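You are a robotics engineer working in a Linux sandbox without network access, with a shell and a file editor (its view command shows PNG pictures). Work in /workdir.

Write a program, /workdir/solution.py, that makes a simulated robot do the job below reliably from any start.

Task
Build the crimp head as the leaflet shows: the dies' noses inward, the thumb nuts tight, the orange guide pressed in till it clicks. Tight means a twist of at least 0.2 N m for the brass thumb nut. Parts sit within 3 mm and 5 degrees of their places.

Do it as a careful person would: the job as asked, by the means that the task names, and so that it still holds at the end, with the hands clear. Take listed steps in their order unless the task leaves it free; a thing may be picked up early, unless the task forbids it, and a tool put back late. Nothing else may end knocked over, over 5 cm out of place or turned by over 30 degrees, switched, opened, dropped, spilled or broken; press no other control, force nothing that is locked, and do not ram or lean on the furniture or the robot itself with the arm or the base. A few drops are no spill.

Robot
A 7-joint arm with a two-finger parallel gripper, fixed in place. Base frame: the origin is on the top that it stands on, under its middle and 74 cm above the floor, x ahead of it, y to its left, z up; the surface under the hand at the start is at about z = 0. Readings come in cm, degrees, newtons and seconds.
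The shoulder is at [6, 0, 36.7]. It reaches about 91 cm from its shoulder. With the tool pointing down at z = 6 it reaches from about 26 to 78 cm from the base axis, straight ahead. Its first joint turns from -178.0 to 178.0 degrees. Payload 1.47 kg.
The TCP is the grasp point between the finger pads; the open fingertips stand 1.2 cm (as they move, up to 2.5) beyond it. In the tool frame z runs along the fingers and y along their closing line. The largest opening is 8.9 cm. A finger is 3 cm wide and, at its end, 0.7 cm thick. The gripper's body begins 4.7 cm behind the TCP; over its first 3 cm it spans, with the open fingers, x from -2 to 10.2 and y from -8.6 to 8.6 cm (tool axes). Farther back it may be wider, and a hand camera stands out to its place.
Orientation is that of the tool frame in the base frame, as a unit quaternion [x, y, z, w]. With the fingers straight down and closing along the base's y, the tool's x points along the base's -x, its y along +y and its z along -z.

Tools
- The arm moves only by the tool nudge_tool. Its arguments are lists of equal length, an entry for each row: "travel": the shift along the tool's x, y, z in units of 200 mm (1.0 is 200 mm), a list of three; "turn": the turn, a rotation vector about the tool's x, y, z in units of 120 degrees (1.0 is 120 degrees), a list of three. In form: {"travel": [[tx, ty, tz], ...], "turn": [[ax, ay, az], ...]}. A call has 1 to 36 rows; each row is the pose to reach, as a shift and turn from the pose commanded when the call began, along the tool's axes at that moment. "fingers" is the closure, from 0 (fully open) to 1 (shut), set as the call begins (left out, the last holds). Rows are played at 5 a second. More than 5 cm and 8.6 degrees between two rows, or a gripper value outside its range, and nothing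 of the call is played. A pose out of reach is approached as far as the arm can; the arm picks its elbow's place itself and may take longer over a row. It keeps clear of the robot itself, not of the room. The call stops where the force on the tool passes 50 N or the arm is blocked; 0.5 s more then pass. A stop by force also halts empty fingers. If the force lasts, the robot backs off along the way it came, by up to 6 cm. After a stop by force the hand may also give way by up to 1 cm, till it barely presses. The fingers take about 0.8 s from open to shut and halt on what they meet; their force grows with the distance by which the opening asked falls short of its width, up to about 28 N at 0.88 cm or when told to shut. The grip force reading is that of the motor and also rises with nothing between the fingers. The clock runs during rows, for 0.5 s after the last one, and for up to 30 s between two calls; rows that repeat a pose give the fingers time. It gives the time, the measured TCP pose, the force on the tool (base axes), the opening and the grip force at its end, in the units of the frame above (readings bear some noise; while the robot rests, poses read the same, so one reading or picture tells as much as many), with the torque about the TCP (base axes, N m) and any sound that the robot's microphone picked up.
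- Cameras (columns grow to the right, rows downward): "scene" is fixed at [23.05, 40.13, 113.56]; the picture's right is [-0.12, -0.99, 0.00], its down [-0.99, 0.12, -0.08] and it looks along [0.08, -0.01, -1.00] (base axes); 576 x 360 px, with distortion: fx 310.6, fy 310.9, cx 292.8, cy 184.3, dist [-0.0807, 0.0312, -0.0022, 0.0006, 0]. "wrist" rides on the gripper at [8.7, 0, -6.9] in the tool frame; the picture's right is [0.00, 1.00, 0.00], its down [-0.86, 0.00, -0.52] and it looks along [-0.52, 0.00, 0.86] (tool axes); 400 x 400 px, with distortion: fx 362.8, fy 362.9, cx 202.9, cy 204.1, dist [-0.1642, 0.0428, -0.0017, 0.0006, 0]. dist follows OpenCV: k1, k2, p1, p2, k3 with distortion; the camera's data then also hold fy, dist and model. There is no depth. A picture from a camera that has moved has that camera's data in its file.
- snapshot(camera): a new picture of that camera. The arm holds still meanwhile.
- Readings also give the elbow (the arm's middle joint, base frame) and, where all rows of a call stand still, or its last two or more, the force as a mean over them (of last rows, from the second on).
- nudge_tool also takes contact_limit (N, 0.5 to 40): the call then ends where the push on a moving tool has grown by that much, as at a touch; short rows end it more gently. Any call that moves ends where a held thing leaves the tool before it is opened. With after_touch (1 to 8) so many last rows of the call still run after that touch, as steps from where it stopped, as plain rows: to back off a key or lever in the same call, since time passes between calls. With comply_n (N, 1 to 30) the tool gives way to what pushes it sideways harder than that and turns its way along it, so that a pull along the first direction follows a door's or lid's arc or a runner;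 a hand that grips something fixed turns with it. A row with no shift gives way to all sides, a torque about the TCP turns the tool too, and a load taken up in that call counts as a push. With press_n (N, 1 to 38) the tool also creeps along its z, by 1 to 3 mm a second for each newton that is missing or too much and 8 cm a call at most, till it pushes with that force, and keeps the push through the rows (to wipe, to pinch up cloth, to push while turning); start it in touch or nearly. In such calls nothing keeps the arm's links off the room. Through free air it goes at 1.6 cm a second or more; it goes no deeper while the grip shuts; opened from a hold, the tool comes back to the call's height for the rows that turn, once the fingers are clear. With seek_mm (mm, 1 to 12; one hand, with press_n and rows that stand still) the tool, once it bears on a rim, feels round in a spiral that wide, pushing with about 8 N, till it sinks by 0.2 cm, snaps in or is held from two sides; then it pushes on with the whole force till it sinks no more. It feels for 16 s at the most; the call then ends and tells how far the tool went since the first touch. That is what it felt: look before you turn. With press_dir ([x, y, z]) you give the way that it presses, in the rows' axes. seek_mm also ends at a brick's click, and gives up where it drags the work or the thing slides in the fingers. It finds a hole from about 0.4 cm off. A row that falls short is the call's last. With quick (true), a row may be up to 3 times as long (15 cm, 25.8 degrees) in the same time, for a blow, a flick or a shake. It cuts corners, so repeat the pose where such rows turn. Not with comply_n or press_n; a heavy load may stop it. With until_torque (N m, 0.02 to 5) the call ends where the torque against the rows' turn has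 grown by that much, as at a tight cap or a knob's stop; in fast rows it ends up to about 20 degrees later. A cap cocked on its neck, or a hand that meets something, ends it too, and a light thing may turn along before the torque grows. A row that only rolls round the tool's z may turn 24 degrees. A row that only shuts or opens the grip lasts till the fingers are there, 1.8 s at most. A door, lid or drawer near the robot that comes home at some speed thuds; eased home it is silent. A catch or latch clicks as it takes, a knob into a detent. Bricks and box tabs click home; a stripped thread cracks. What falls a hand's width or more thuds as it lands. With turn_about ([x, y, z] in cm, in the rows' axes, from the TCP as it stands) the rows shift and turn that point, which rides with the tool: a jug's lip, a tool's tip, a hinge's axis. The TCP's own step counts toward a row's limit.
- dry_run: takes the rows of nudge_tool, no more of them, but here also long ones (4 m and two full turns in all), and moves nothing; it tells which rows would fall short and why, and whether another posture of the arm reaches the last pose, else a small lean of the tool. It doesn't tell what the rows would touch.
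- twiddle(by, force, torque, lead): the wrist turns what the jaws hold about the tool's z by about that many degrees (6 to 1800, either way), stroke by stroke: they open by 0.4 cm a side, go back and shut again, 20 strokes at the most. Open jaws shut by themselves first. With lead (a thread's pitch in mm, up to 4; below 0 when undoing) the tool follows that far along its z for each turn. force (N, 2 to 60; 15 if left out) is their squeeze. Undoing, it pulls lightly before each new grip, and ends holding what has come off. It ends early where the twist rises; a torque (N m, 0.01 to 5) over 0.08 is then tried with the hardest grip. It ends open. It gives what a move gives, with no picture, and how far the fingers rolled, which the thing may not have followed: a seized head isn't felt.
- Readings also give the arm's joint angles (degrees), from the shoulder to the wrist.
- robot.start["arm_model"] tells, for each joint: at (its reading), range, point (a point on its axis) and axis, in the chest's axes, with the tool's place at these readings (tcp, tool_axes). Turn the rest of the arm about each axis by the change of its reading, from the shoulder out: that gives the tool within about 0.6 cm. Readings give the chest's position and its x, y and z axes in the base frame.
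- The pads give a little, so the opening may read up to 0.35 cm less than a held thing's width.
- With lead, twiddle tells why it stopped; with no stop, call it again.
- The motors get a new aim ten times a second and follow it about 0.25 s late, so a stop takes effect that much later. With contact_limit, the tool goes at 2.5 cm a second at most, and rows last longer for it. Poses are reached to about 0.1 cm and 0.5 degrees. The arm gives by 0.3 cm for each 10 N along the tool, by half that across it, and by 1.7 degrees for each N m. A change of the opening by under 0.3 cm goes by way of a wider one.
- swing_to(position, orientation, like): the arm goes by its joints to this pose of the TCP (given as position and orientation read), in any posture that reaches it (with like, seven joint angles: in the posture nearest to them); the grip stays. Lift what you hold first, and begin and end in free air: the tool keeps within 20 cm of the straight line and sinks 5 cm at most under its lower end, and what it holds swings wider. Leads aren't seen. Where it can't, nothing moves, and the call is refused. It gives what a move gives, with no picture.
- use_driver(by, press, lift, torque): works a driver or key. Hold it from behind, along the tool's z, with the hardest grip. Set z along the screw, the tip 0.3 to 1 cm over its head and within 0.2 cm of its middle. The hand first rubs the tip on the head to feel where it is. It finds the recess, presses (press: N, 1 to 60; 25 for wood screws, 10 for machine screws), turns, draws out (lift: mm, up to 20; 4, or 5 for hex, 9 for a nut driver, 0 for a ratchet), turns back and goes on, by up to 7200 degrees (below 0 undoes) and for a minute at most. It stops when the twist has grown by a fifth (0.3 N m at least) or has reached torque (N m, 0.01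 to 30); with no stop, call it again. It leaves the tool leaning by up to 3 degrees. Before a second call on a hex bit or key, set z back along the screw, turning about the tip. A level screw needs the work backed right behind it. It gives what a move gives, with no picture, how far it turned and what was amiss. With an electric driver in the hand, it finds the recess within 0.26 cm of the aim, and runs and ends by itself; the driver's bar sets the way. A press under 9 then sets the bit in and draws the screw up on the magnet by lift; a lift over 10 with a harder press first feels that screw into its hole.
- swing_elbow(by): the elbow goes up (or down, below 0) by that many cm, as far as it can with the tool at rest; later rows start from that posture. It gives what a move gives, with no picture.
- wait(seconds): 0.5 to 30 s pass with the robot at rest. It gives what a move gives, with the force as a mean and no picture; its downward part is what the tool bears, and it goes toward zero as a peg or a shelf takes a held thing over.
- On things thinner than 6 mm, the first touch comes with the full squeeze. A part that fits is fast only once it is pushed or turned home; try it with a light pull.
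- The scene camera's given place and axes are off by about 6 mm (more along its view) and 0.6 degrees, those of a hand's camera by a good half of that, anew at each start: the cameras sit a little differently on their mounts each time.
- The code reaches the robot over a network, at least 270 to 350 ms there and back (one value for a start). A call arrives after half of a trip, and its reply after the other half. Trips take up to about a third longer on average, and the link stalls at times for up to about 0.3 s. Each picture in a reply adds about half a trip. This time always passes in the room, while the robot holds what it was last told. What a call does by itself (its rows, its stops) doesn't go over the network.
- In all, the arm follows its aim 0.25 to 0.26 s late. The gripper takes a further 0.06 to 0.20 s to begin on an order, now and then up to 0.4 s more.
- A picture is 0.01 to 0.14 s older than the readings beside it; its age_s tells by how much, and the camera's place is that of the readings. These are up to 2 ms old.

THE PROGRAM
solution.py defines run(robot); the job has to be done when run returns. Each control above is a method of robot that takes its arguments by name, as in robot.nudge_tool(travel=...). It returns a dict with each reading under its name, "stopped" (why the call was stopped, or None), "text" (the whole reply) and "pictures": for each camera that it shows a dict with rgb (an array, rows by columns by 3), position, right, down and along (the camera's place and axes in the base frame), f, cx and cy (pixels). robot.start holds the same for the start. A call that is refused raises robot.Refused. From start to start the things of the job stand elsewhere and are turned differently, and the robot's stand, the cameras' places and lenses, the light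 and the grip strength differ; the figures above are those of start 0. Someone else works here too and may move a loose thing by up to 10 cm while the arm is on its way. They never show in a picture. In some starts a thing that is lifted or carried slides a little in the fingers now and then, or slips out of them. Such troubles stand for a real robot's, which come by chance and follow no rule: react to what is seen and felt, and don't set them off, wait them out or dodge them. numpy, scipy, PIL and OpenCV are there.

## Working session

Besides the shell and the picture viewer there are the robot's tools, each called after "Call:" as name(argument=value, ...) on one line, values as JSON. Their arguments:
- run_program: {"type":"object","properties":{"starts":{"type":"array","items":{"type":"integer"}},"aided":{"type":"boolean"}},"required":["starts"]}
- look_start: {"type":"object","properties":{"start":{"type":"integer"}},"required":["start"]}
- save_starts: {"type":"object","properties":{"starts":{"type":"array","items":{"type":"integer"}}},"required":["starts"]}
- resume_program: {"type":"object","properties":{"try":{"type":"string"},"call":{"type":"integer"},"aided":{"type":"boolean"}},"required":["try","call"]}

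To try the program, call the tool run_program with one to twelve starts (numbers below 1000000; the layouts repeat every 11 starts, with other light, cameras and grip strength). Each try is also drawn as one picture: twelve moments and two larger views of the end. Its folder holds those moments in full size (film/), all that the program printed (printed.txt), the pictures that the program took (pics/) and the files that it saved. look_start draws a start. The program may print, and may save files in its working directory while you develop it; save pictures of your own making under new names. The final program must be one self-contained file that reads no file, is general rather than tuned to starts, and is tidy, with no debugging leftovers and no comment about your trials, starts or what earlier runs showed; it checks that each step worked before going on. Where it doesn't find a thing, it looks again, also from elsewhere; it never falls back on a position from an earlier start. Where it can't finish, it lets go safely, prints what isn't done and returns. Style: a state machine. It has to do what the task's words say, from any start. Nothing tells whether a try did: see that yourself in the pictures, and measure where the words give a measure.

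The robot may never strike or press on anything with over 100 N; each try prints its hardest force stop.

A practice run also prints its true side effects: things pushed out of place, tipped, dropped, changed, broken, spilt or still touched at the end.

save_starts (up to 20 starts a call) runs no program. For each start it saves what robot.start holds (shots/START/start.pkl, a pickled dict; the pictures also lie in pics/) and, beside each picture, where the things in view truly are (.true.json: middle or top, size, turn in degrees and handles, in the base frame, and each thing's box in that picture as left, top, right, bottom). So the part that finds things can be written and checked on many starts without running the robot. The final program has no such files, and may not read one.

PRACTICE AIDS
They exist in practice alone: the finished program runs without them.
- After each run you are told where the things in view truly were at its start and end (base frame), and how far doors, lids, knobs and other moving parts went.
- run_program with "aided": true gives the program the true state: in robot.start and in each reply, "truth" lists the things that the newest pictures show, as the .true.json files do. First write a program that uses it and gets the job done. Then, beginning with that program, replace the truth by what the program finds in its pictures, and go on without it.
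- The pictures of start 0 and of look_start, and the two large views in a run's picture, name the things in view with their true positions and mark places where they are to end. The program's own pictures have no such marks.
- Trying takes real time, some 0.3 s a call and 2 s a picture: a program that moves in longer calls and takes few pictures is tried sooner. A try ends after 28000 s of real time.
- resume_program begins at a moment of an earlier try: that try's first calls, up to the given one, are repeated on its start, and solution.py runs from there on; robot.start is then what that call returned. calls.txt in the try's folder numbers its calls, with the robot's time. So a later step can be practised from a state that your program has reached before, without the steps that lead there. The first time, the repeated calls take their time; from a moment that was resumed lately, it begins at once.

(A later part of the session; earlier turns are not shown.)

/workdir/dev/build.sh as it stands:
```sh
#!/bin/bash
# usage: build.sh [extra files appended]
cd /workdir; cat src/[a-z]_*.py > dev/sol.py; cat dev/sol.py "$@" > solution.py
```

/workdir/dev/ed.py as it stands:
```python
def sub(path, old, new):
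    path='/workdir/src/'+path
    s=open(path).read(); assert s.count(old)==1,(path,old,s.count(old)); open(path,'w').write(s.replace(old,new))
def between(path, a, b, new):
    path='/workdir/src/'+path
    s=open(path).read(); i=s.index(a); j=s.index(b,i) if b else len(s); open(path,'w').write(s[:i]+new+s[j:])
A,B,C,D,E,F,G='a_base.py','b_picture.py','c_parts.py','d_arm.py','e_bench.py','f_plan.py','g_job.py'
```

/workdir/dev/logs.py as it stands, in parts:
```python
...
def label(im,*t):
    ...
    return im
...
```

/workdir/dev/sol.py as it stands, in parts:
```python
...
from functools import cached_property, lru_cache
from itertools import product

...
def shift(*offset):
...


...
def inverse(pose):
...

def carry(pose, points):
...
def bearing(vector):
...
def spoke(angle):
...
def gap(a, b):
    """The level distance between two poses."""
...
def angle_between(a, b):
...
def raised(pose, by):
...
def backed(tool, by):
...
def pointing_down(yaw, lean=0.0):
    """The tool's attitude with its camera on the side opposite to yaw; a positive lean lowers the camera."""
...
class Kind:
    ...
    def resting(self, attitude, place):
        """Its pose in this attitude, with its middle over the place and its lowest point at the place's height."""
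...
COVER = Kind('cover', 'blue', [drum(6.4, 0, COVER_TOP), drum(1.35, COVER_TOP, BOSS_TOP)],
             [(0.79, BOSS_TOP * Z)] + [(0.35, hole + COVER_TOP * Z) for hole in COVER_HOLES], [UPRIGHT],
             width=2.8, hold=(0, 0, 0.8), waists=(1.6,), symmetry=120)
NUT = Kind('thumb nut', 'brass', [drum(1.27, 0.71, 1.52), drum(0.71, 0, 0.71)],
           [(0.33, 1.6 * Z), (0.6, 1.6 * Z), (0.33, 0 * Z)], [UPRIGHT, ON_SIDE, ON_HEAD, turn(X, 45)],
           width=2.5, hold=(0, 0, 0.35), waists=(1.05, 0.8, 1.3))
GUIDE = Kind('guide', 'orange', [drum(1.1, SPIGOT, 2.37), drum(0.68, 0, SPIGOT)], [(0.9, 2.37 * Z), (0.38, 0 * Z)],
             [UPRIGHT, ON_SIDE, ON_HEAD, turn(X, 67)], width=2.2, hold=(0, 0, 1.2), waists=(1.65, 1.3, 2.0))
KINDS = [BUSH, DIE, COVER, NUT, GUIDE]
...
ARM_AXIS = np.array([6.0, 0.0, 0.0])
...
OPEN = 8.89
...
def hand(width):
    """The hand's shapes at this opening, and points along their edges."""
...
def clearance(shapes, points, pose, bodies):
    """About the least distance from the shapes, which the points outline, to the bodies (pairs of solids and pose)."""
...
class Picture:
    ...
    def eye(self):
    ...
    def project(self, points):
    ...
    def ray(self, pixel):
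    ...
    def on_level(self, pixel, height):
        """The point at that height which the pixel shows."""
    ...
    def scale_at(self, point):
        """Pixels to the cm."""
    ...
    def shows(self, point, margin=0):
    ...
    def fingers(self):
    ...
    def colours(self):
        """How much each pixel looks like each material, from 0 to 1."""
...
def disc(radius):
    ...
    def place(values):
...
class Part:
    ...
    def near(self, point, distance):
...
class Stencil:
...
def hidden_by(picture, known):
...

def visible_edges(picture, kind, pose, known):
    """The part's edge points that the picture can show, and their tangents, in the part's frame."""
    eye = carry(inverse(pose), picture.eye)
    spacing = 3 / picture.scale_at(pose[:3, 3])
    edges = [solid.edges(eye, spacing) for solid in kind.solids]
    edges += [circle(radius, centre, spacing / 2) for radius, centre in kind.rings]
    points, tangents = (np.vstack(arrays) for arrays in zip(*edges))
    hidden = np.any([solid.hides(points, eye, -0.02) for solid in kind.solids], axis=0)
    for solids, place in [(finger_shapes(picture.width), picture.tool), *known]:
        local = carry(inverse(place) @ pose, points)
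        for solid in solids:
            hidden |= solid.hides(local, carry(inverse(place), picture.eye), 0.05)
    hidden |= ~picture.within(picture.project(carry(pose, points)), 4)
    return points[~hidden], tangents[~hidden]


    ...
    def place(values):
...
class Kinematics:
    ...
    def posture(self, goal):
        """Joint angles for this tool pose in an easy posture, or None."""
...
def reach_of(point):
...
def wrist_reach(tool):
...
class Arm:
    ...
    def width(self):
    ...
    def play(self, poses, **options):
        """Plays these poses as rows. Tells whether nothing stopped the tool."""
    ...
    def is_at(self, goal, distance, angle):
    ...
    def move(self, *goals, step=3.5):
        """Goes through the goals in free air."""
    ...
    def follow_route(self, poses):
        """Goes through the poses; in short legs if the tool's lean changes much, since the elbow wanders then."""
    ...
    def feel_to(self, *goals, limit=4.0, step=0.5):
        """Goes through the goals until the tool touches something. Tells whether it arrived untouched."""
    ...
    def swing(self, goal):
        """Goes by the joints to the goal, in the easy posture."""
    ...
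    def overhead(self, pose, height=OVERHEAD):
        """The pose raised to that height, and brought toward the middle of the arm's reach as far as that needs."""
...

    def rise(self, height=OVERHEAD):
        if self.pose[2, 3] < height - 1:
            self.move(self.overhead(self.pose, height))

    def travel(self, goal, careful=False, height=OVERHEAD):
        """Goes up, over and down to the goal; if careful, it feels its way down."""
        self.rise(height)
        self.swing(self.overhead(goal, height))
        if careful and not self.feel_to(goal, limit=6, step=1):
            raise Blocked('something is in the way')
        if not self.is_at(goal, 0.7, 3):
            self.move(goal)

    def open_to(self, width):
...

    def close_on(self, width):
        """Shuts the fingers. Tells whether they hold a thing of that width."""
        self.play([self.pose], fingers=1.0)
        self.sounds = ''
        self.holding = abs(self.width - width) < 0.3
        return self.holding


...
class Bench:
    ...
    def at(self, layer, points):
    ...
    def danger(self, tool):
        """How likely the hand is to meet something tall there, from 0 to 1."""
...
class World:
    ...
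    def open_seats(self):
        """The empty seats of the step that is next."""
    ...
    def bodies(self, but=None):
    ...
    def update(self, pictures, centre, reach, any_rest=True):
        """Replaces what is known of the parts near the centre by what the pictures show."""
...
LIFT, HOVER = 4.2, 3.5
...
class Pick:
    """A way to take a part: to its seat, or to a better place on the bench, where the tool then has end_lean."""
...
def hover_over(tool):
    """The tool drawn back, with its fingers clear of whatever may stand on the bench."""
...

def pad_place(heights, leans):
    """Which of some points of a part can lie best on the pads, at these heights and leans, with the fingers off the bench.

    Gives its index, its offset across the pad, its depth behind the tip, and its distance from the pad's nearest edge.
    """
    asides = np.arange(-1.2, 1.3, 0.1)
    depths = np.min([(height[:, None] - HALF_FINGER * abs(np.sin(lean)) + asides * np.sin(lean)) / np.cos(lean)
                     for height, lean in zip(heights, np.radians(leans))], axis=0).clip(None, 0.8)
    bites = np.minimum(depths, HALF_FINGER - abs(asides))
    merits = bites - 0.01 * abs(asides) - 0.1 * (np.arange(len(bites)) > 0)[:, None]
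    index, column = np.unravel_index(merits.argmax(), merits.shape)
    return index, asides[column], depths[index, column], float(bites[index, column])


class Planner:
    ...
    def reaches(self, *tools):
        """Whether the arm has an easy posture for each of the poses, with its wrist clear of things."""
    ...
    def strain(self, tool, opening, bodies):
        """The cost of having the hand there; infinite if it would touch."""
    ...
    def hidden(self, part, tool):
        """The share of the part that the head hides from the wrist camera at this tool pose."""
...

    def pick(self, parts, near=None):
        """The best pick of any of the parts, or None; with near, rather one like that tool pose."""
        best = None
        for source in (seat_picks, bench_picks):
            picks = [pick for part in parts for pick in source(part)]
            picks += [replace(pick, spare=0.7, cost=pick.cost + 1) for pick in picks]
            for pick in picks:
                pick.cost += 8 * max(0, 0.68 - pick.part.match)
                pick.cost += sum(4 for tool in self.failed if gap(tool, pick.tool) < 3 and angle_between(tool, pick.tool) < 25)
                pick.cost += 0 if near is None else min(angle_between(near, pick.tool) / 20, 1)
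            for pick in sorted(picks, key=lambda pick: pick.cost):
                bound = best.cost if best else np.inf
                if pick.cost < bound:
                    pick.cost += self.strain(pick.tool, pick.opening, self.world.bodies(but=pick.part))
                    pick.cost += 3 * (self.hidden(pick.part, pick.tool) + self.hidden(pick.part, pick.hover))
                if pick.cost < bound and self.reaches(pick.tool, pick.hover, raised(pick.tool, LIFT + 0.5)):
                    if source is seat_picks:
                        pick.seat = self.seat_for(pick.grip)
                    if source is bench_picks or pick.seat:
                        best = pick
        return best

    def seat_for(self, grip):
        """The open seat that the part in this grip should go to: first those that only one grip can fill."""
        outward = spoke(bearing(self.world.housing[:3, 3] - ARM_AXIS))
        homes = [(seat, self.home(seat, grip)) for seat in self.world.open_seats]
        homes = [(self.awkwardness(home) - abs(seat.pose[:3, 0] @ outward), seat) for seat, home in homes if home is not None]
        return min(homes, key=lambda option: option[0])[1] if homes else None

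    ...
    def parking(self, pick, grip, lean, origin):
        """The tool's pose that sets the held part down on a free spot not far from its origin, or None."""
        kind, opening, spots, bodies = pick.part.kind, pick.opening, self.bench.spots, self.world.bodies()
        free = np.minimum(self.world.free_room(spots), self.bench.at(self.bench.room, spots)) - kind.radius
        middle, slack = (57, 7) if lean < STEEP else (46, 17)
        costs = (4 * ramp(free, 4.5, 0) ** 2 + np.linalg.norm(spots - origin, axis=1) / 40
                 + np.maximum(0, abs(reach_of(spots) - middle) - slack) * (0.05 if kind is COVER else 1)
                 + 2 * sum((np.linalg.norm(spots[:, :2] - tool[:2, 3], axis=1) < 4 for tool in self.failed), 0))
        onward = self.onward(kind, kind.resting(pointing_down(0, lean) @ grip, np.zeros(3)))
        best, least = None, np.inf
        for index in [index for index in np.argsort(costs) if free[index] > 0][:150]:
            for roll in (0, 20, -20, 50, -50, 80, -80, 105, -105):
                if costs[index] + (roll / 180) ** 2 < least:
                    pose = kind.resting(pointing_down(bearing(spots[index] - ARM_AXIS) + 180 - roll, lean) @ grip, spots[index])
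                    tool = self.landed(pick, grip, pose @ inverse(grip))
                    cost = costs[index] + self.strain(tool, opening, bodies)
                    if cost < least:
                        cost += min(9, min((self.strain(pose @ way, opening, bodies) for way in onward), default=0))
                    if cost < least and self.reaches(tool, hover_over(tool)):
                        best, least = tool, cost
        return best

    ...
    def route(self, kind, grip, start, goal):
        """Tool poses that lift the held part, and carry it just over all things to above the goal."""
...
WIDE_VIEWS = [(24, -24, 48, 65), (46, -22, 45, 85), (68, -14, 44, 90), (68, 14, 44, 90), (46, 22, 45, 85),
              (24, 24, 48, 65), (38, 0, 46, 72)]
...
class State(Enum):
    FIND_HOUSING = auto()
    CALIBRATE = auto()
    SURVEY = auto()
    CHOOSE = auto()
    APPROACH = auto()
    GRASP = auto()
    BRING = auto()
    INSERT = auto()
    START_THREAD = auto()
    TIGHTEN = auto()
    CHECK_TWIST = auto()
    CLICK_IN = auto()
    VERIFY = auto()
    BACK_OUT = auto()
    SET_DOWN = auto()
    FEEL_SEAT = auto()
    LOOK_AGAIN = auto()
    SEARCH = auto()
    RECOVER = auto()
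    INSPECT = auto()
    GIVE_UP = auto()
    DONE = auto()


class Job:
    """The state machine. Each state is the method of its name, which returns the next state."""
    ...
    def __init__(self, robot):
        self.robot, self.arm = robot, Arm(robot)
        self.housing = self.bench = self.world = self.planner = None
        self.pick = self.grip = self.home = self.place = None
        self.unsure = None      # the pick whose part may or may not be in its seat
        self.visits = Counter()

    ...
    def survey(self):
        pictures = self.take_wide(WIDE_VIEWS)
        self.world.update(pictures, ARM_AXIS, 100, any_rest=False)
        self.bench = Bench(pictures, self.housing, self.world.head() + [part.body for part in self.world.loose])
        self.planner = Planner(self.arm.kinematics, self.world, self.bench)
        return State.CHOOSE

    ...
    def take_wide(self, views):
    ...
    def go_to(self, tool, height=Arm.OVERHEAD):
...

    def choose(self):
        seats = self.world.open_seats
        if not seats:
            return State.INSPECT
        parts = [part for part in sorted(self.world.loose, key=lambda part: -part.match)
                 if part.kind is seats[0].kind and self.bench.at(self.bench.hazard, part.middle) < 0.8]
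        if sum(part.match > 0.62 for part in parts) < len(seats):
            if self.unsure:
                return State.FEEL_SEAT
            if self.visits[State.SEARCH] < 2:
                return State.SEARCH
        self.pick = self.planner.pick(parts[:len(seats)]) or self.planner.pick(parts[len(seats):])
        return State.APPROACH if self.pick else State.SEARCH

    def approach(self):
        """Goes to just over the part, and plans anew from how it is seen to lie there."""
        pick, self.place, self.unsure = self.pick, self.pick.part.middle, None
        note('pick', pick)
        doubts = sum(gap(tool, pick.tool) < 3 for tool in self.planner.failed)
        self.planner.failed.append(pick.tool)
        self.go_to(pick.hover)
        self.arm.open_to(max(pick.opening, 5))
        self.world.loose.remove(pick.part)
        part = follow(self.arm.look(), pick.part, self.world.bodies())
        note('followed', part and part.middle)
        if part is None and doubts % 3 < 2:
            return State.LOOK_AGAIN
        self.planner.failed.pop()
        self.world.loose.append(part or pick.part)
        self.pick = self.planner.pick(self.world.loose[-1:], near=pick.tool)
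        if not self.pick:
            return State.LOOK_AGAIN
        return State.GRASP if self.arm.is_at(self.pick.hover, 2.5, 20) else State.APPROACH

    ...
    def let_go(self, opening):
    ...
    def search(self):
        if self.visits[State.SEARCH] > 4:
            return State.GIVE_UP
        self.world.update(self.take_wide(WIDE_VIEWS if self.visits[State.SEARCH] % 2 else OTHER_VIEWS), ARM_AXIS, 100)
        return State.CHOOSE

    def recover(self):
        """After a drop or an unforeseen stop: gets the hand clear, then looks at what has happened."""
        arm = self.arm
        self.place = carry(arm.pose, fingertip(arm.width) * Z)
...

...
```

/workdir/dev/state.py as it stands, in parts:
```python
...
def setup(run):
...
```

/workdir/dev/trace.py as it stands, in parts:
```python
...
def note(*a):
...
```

```bash
cd /workdir/dev; python - <<'E'
from ed import *
sub(A,"from itertools import product","from itertools import combinations, product")
sub(C,"def visible_edges(",'''def newcomers(picture, before, kind, known):
    """The rays to the patches of the kind's colour and size which an earlier picture from the same place lacks."""
    marks = np.float32(picture.centre + 100 * np.array([(-1, -1), (-1, 1), (1, 1), (1, -1)]))
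    warp = cv2.getPerspectiveTransform(np.float32(before.project([picture.on_level(mark, 0) for mark in marks])), marks)
    then = cv2.warpPerspective(np.dstack(before.logs), warp, picture.size[::-1], borderMode=cv2.BORDER_REPLICATE)
    now = cv2.GaussianBlur(np.dstack(picture.logs), (0, 0), 0.7)
    change = np.maximum(now - cv2.dilate(then, disc(1)), cv2.erode(then, disc(1)) - now).max(2)
    new = np.uint8((change > 0.1) & (picture.colours[kind.colour] > 0.5) & ~hidden_by(picture, known))
    new = cv2.morphologyEx(cv2.morphologyEx(new, cv2.MORPH_OPEN, disc(1)), cv2.MORPH_CLOSE, disc(4))
    _, _, stats, centres = cv2.connectedComponentsWithStats(new)
    rays = []
    for area, centre in zip(stats[1:, cv2.CC_STAT_AREA], centres[1:]):
        point = picture.on_level(centre, 2)
        size = kind.radius * picture.scale_at(point)
        if 0.35 < area / size ** 2 < 4.5 and picture.shows(point, size):
            rays.append((picture.eye, picture.ray(centre)))
    return rays


def spot_strays(pictures, earlier, kind, known):
    """The middles of parts that have come to lie anywhere and anyhow since the earlier pictures, the surest first."""
    rays = [ray for picture, before in zip(pictures, earlier) for ray in newcomers(picture, before, kind, known)]

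    def crossing(rays):
        across = [np.eye(3) - np.outer(way, way) for _, way in rays]
        return np.linalg.lstsq(sum(across), sum(plane @ eye for plane, (eye, _) in zip(across, rays)), rcond=None)[0]

    def passing(point):
        return [(eye, way) for eye, way in rays if np.linalg.norm(np.cross(point - eye, way)) < 0.3 + 0.2 * kind.radius]

    bundles = sorted((passing(crossing(pair)) for pair in combinations(rays, 2)), key=len, reverse=True)
    points = []
    for bundle in (bundle for bundle in bundles if len(bundle) > 1):
        point = crossing(bundle)
        if (-0.5 < point[2] < 11 and 2 * len(bundle) >= sum(picture.shows(point, 20) for picture in pictures)
                and all(np.linalg.norm(point - other) > 4 for other in points)):
            points.append(point)
    return points


def visible_edges(''')
between(D,"    def rise(","    def travel(",'''    def rise(self, height=OVERHEAD):
        """Goes up; near the robot, where rows would let the elbow wander, the upper part by the joints."""
        if self.pose[2, 3] < height - 1:
            goal = self.overhead(self.pose, height)
            askew = wrist_reach(self.pose) < 42 and abs(self.reading['joint angles'][2]) > 15
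            if askew and self.kinematics.posture(goal) is not None:
                self.move(self.overhead(self.pose, 17))
                self.swing(goal)
            else:
                self.move(goal)

''')
sub(D,'''        """Shuts the fingers. Tells whether they hold a thing of that width."""
        self.play([self.pose], fingers=1.0)
        self.sounds = ''
        self.holding = abs(self.width - width) < 0.3
''','''        """Shuts the fingers. Tells whether they hold a thing of that width."""
        self.play([self.pose], fingers=1.0)
        self.sounds = ''
        self.holding = abs(self.width - width) < tolerance and self.width > 0.8
''')
sub(D,"def close_on(self, width):","def close_on(self, width, tolerance=0.3):")
sub(F,"def pad_place(",'''def blind_picks(part):
    """Wide pinches from above, for a part of which only the middle is known."""
    span = part.kind.width if part.kind is COVER else min(part.kind.radius, 2) * 2
    return [Pick(part, yaw, lean, part.middle + carry(pointing_down(yaw), (aside, 0, depth)), span - 1.4, lean,
                 abs(lean) / 8 + abs(aside) + 2 * (0.9 - depth) + 4 - spare, spare)
            for yaw, lean, aside, depth, spare in product(range(0, 360, 15), (0, -20, 20), (0, -0.8, 0.8),
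                                                          (0.9, 0.5, 0.1), (3.6, 2.8, 2.1))]


def pad_place(''')
between(F,"    def pick(self","    def seat_for(",'''    def doubts(self, point):
        """How often it has gone wrong at this place."""
        return sum(gap(tool, shift(point)) < 3 for tool in self.failed)

    def cheapest(self, picks, best=None, suits=lambda pick: True):
        """The cheapest of the picks that is clear, in reach and suits, unless the best so far is cheaper."""
        for pick in picks:
            pick.cost += sum(4 for tool in self.failed if gap(tool, pick.tool) < 3 and angle_between(tool, pick.tool) < 25)
        for pick in sorted(picks, key=lambda pick: pick.cost):
            bound = best.cost if best else np.inf
            if pick.cost < bound:
                pick.cost += self.strain(pick.tool, pick.opening, self.world.bodies(but=pick.part))
            if pick.cost < bound:
                pick.cost += 3 * (self.hidden(pick.part, pick.tool) + self.hidden(pick.part, pick.hover))
            if pick.cost < bound and self.can_lift(pick.tool) and suits(pick):
                best = pick
        return best

    def can_lift(self, tool):
        return self.reaches(tool, hover_over(tool), raised(tool, LIFT + 0.5))

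    def pick(self, parts, near=None):
        """The best pick of any of the parts, or None; with near, rather one like that tool pose."""
        def offers(source):
            picks = [pick for part in parts for pick in source(part)]
            picks += [replace(pick, spare=0.7, cost=pick.cost + 1) for pick in picks]
            for pick in picks:
                pick.cost += 8 * max(0, 0.68 - pick.part.match)
                pick.cost += 0 if near is None else min(angle_between(near, pick.tool) / 20, 1)
            return picks

        best = self.cheapest(offers(seat_picks), suits=lambda pick: self.seat_for(pick.grip))
        if best:
            best.seat = self.seat_for(best.grip)
        return self.cheapest(offers(bench_picks), best)

    def pinch(self, kind, point):
        """The best blind pick of a part whose middle is at the point, or None."""
        part = Part(kind, shift(np.r_[point[:2], max(point[2], self.world.level + 0.6)] - kind.middle))
        return self.cheapest(blind_picks(part),
                             suits=lambda pick: clearance(*hand(pick.width), pick.tool, self.world.bodies()) > 0)

''')
sub(F,"""                        cost += min(9, min((self.strain(pose @ way, opening, bodies) for way in onward), default=0))
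""","""                        cost += min(9, min((self.strain(pose @ way, opening, bodies) + 9 * (not self.can_lift(pose @ way))
                                            for way in onward), default=0))
""")
sub(G,"    SEARCH = auto()\n","    SEARCH = auto()\n    SPOT_STRAY = auto()\n    PINCH = auto()\n")
sub(G,"        self.housing = self.bench = self.world = self.planner = None\n","        self.housing = self.bench = self.world = self.planner = self.first_pictures = None\n")
sub(G,"        pictures = self.take_wide(WIDE_VIEWS)\n        self.world.update(pictures, ARM_AXIS, 100, any_rest=False)","        pictures = self.first_pictures = self.take_wide(WIDE_VIEWS)\n        self.world.update(pictures, ARM_AXIS, 100, any_rest=False)")
between(G,"    def choose(","    def approach(",'''    def is_sure(self, part):
        return part.match > 0.62 and self.planner.doubts(part.middle) < 2

    def is_free(self, point):
        """Whether the point is off the leaflet, whose print shows parts too, and off the furniture."""
        return self.bench.at(self.bench.hazard, point) < 0.8

    def choose(self):
        seats = self.world.open_seats
        if not seats:
            return State.INSPECT
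        parts = [part for part in sorted(self.world.loose, key=lambda part: -part.match)
                 if part.kind is seats[0].kind and self.is_free(part.middle)]
        searches = self.visits[State.SEARCH] + self.visits[State.SPOT_STRAY]
        further = State.SPOT_STRAY if searches % 2 else State.SEARCH
        if sum(map(self.is_sure, parts)) < len(seats):
            if self.unsure:
                return State.FEEL_SEAT
            if searches < 2 + self.visits[State.APPROACH]:
                return further
        self.pick = self.planner.pick(parts[:len(seats)]) or self.planner.pick(parts[len(seats):])
        return State.APPROACH if self.pick else further if searches < 10 else State.GIVE_UP

''')
sub(G,"        doubts = sum(gap(tool, pick.tool) < 3 for tool in self.planner.failed)\n","        doubts = self.planner.doubts(self.place)\n")
sub(G,'''        if self.visits[State.SEARCH] > 4:
            return State.GIVE_UP
''','')
sub(G,"    def recover(",'''    def spot_stray(self):
        """Looks for a part that has not come to lie on the bare bench, but on or against something."""
        kind = self.world.open_seats[0].kind
        known = [seat for seat in self.world.seats if seat.filled] + list(filter(self.is_sure, self.world.loose))
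        points = spot_strays(self.take_wide(WIDE_VIEWS), self.first_pictures, kind,
                             [(thing.kind.solids, thing.pose) for thing in known if thing.kind.colour == kind.colour])
        note('strays', points)
        for point in filter(self.is_free, points):
            self.world.loose = [part for part in self.world.loose if part in known or not part.near(point, 4)]
            self.pick = self.planner.pinch(kind, point)
            if self.pick:
                return State.PINCH
        return State.CHOOSE

    def pinch(self):
        """Feels down round the stray part and takes it as it comes."""
        pick, arm, self.place = self.pick, self.arm, self.pick.part.middle
        note('pick', pick, pick.opening, pick.tips)
        self.planner.failed.append(pick.tool)
        self.go_to(backed(pick.hover, 1.5))
        arm.open_to(pick.opening)
        if not arm.feel_to(backed(pick.tool, HOVER), pick.tool, limit=3, step=0.25):
            arm.move(backed(arm.pose, 0.2))
        note('pinch', (inverse(pick.tool) @ arm.pose)[:3, 3])
        if arm.is_at(pick.tool, 2, 5) and arm.close_on(pick.width, 2.4):
            self.grip = inverse(arm.pose) @ pick.part.pose
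            if arm.feel_to(raised(arm.pose, 2), limit=8):
                return State.SET_DOWN
        note('missed', arm.width)
        self.let_go(pick.opening)
        return State.LOOK_AGAIN

    def recover(''')
E
./build.sh dev/trace.py; cat > t21.py <<'E'
from state import *
import sol
np.set_printoptions(precision=2,suppress=True,linewidth=200)
L,P,W,pl=setup('020_start138')
first=[P[k] for k in [k for k in P if k>12][:7]]
now=[P[k] for k in P if 544<k<=558]
print(len(now),[round(gap(a.camera,b.camera),2) for a,b in zip(first,now)])
for k in KINDS: print(k.name,spot_strays(now,first,k,[]))
import time;t=time.time();p=pl.pinch(NUT,spot_strays(now,first,NUT,[])[0]);print(p.tips,p.yaw,p.lean,p.opening,p.cost,time.time()-t)
E
python t21.py; cat > stray.py <<'E'


# ---- development harness: lets parts go over the tray or the housing, to practise fetching them
import random
_bring = Job.bring


def _spilling(self):
    if not hasattr(self, 'rng'):
        self.rng = random.Random(int(abs(self.housing[0, 3]) * 1e4)); self.spilt = set()
    key = (self.kind.name, sum(s.filled for s in self.world.seats))
    if key not in self.spilt and self.kind is not COVER:
        self.spilt.add(key)
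        if self.rng.random() < 0.5:
            b = self.bench
            lab, n = ndimage.label(b.cluttered > 0)
            trays = [b.ground[lab == i] for i in range(1, n + 1) if 80 < (lab == i).sum() / 4 < 350]
            trays = [t for t in trays if 30 < reach_of(t.mean(0)) < 72]
            if trays and self.rng.random() < 0.5:
                ps = trays[0][reach_of(trays[0]) < 66]; p = ps[self.rng.randrange(len(ps))]; z = 1.2; where = 'tray'
            else:
                r = self.rng.choice([5.2, 8.2, 8.8]); p = self.housing[:3, 3] + r * spoke(self.rng.uniform(0, 360)); z = (6.3 if self.kind in (NUT, GUIDE) else 5.0) if r < 6 else 2.5; where = 'housing %.1f' % r
            pose = self.kind.resting(pointing_down(bearing(p - ARM_AXIS) + 180 + self.rng.uniform(-60, 60), self.rng.uniform(-20, 10)) @ self.grip, np.r_[p[:2], z + 1.2])
            goal = pose @ inverse(self.grip)
            if self.planner.reaches(goal, raised(goal, 4)) and self.bench.danger(goal) < 0.2:
                note('SPILL', self.kind.name, where, p)
                self.arm.follow_route(self.planner.route(self.kind, self.grip, self.arm.pose, goal))
                self.arm.holding = False
                self.arm.play([self.arm.pose] * 3, fingers=1 - (self.kind.width + 1.5) / OPEN)
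                raise Dropped
    return _bring(self)


Job.bring = _spilling
E
```

```text
7 [np.float64(0.05), np.float64(0.08), np.float64(0.02), np.float64(0.12), np.float64(0.0), np.float64(0.08), np.float64(0.08)]
bush [array([55.52,  8.14,  1.46])]
die [array([43.58, 16.39,  1.09]), array([37.69, 15.76, -0.39])]
cover [array([39.73, 10.1 ,  4.83])]
thumb nut [array([55.52,  8.14,  1.46])]
guide []
[55.52  8.14  1.36] 195 0 5.160067566796407 2.000991455905047 1.1186599731445312
```

```bash
cd /workdir && ls && wc -l src/*.py && cat dev/build.sh && cat dev/stray.py && cat dev/trace.py
```

```text
dev
pics
runs
shots
solution.py
src
start0
view
  288 src/a_base.py
  292 src/b_picture.py
  303 src/c_parts.py
  240 src/d_arm.py
   47 src/e_bench.py
  355 src/f_plan.py
  463 src/g_job.py
 1988 total
#!/bin/bash
# usage: build.sh [extra files appended]
cd /workdir; cat src/[a-z]_*.py > dev/sol.py; cat dev/sol.py "$@" > solution.py


# ---- development harness: lets parts go over the tray or the housing, to practise fetching them
import random
_bring = Job.bring


def _spilling(self):
    if not hasattr(self, 'rng'):
        self.rng = random.Random(int(abs(self.housing[0, 3]) * 1e4)); self.spilt = set()
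    key = (self.kind.name, sum(s.filled for s in self.world.seats))
    if key not in self.spilt and self.kind is not COVER:
        self.spilt.add(key)
        if self.rng.random() < 0.5:
            b = self.bench
            lab, n = ndimage.label(b.cluttered > 0)
            trays = [b.ground[lab == i] for i in range(1, n + 1) if 80 < (lab == i).sum() / 4 < 350]
            trays = [t for t in trays if 30 < reach_of(t.mean(0)) < 72]
            if trays and self.rng.random() < 0.5:
                ps = trays[0][reach_of(trays[0]) < 66]; p = ps[self.rng.randrange(len(ps))]; z = 1.2; where = 'tray'
            else:
                r = self.rng.choice([5.2, 8.2, 8.8]); p = self.housing[:3, 3] + r * spoke(self.rng.uniform(0, 360)); z = (6.3 if self.kind in (NUT, GUIDE) else 5.0) if r < 6 else 2.5; where = 'housing %.1f' % r
            pose = self.kind.resting(pointing_down(bearing(p - ARM_AXIS) + 180 + self.rng.uniform(-60, 60), self.rng.uniform(-20, 10)) @ self.grip, np.r_[p[:2], z + 1.2])
            goal = pose @ inverse(self.grip)
            if self.planner.reaches(goal, raised(goal, 4)) and self.bench.danger(goal) < 0.2:
                note('SPILL', self.kind.name, where, p)
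                self.arm.follow_route(self.planner.route(self.kind, self.grip, self.arm.pose, goal))
                self.arm.holding = False
                self.arm.play([self.arm.pose] * 3, fingers=1 - (self.kind.width + 1.5) / OPEN)
                raise Dropped
    return _bring(self)


Job.bring = _spilling


# ---- development harness
import pickle, time, traceback
np.set_printoptions(precision=2, suppress=True, linewidth=200)
_T = {'n': 0, 't': 0, 'f': None, 'job': None}


def note(*a):
    def fmt(x):
        if isinstance(x, Pick):
            return '<%s m%.2f at %s tilt%.0f roll%.0f lean%d>%d w%.1f c%.1f %s>' % (x.part.kind.name, x.part.match, x.part.middle, tilt(x.part.pose), wrist_roll(x.tool), x.lean, x.end_lean, x.width, x.cost, 'seat%d' % _T['job'].world.seats.index(x.seat) if x.seat else 'bench')
        return '%.2f' % x if isinstance(x, (float, np.floating)) else str(x)
    print('%4d %6.1f' % (_T['n'], _T['t']), *map(fmt, a), file=_T['f'], flush=True)


class Recorder:
    def __init__(s, robot):
        s._r = robot; s.start = robot.start; s.Refused = robot.Refused; s._f = open('log.pkl', 'wb'); pickle.dump(('start', {}, robot.start), s._f)
        _T['f'] = open('notes.txt', 'w')

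    def __getattr__(s, name):
        def call(**k):
            _T['n'] += 1
            try:
                r = getattr(s._r, name)(**k)
            except s._r.Refused as e:
                note('   REFUSED', name, e); pickle.dump((name, k, {'refused': str(e)}), s._f); raise
            pickle.dump((name, k, r), s._f); s._f.flush(); _T['t'] = r.get('time', _T['t'])
            odd = [l.split(';')[0] for l in r['text'].split('\n') if not l.startswith(('time', 'position', 'orientation', 'wrist_force', 'torque:', 'width', 'finger_force', 'joint', 'elbow', 'chest', 'taken', 'hardest', 'stops so far', 'every row', 'mean force', 'fingers rolled', 'strokes'))]
            if odd:
                note('   ', name, r.get('position'), r.get('width'), r.get('wrist_force'), ' | '.join(odd).replace('the force on the tool changed by as much as was asked', 'touch'))
            j = r.get('joint angles')
            if j and (abs(j[2]) > 45 or abs(j[4]) > 100 or abs(j[6]) > 176): note('    posture', name, j)
            return r
        return call


_update = World.update


def _logged_update(self, pictures, centre, reach, any_rest=True):
    t = time.process_time(); old = list(self.loose)
    _update(self, pictures, centre, reach, any_rest)
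    note('  seen (%.1fs)' % (time.process_time() - t), *['%s%s t%.0f m%.2f;' % (p.kind.name, np.round(p.middle[:2], 1), tilt(p.pose), p.match) for p in self.loose if p not in old], 'gone', [p.kind.name for p in old if p not in self.loose])


World.update = _logged_update


def run(robot):
    job = _T['job'] = Job(Recorder(robot))
    try:
        job.run()
    except Exception:
        note(traceback.format_exc()); print(traceback.format_exc()[-600:])
    if job.world:
        pickle.dump((job.housing, job.arm.mount_error, job.arm.bias, job.arm.grey), open('cal.pkl', 'wb'))
    print('calls', _T['n'], 'time', _T['t'])
```

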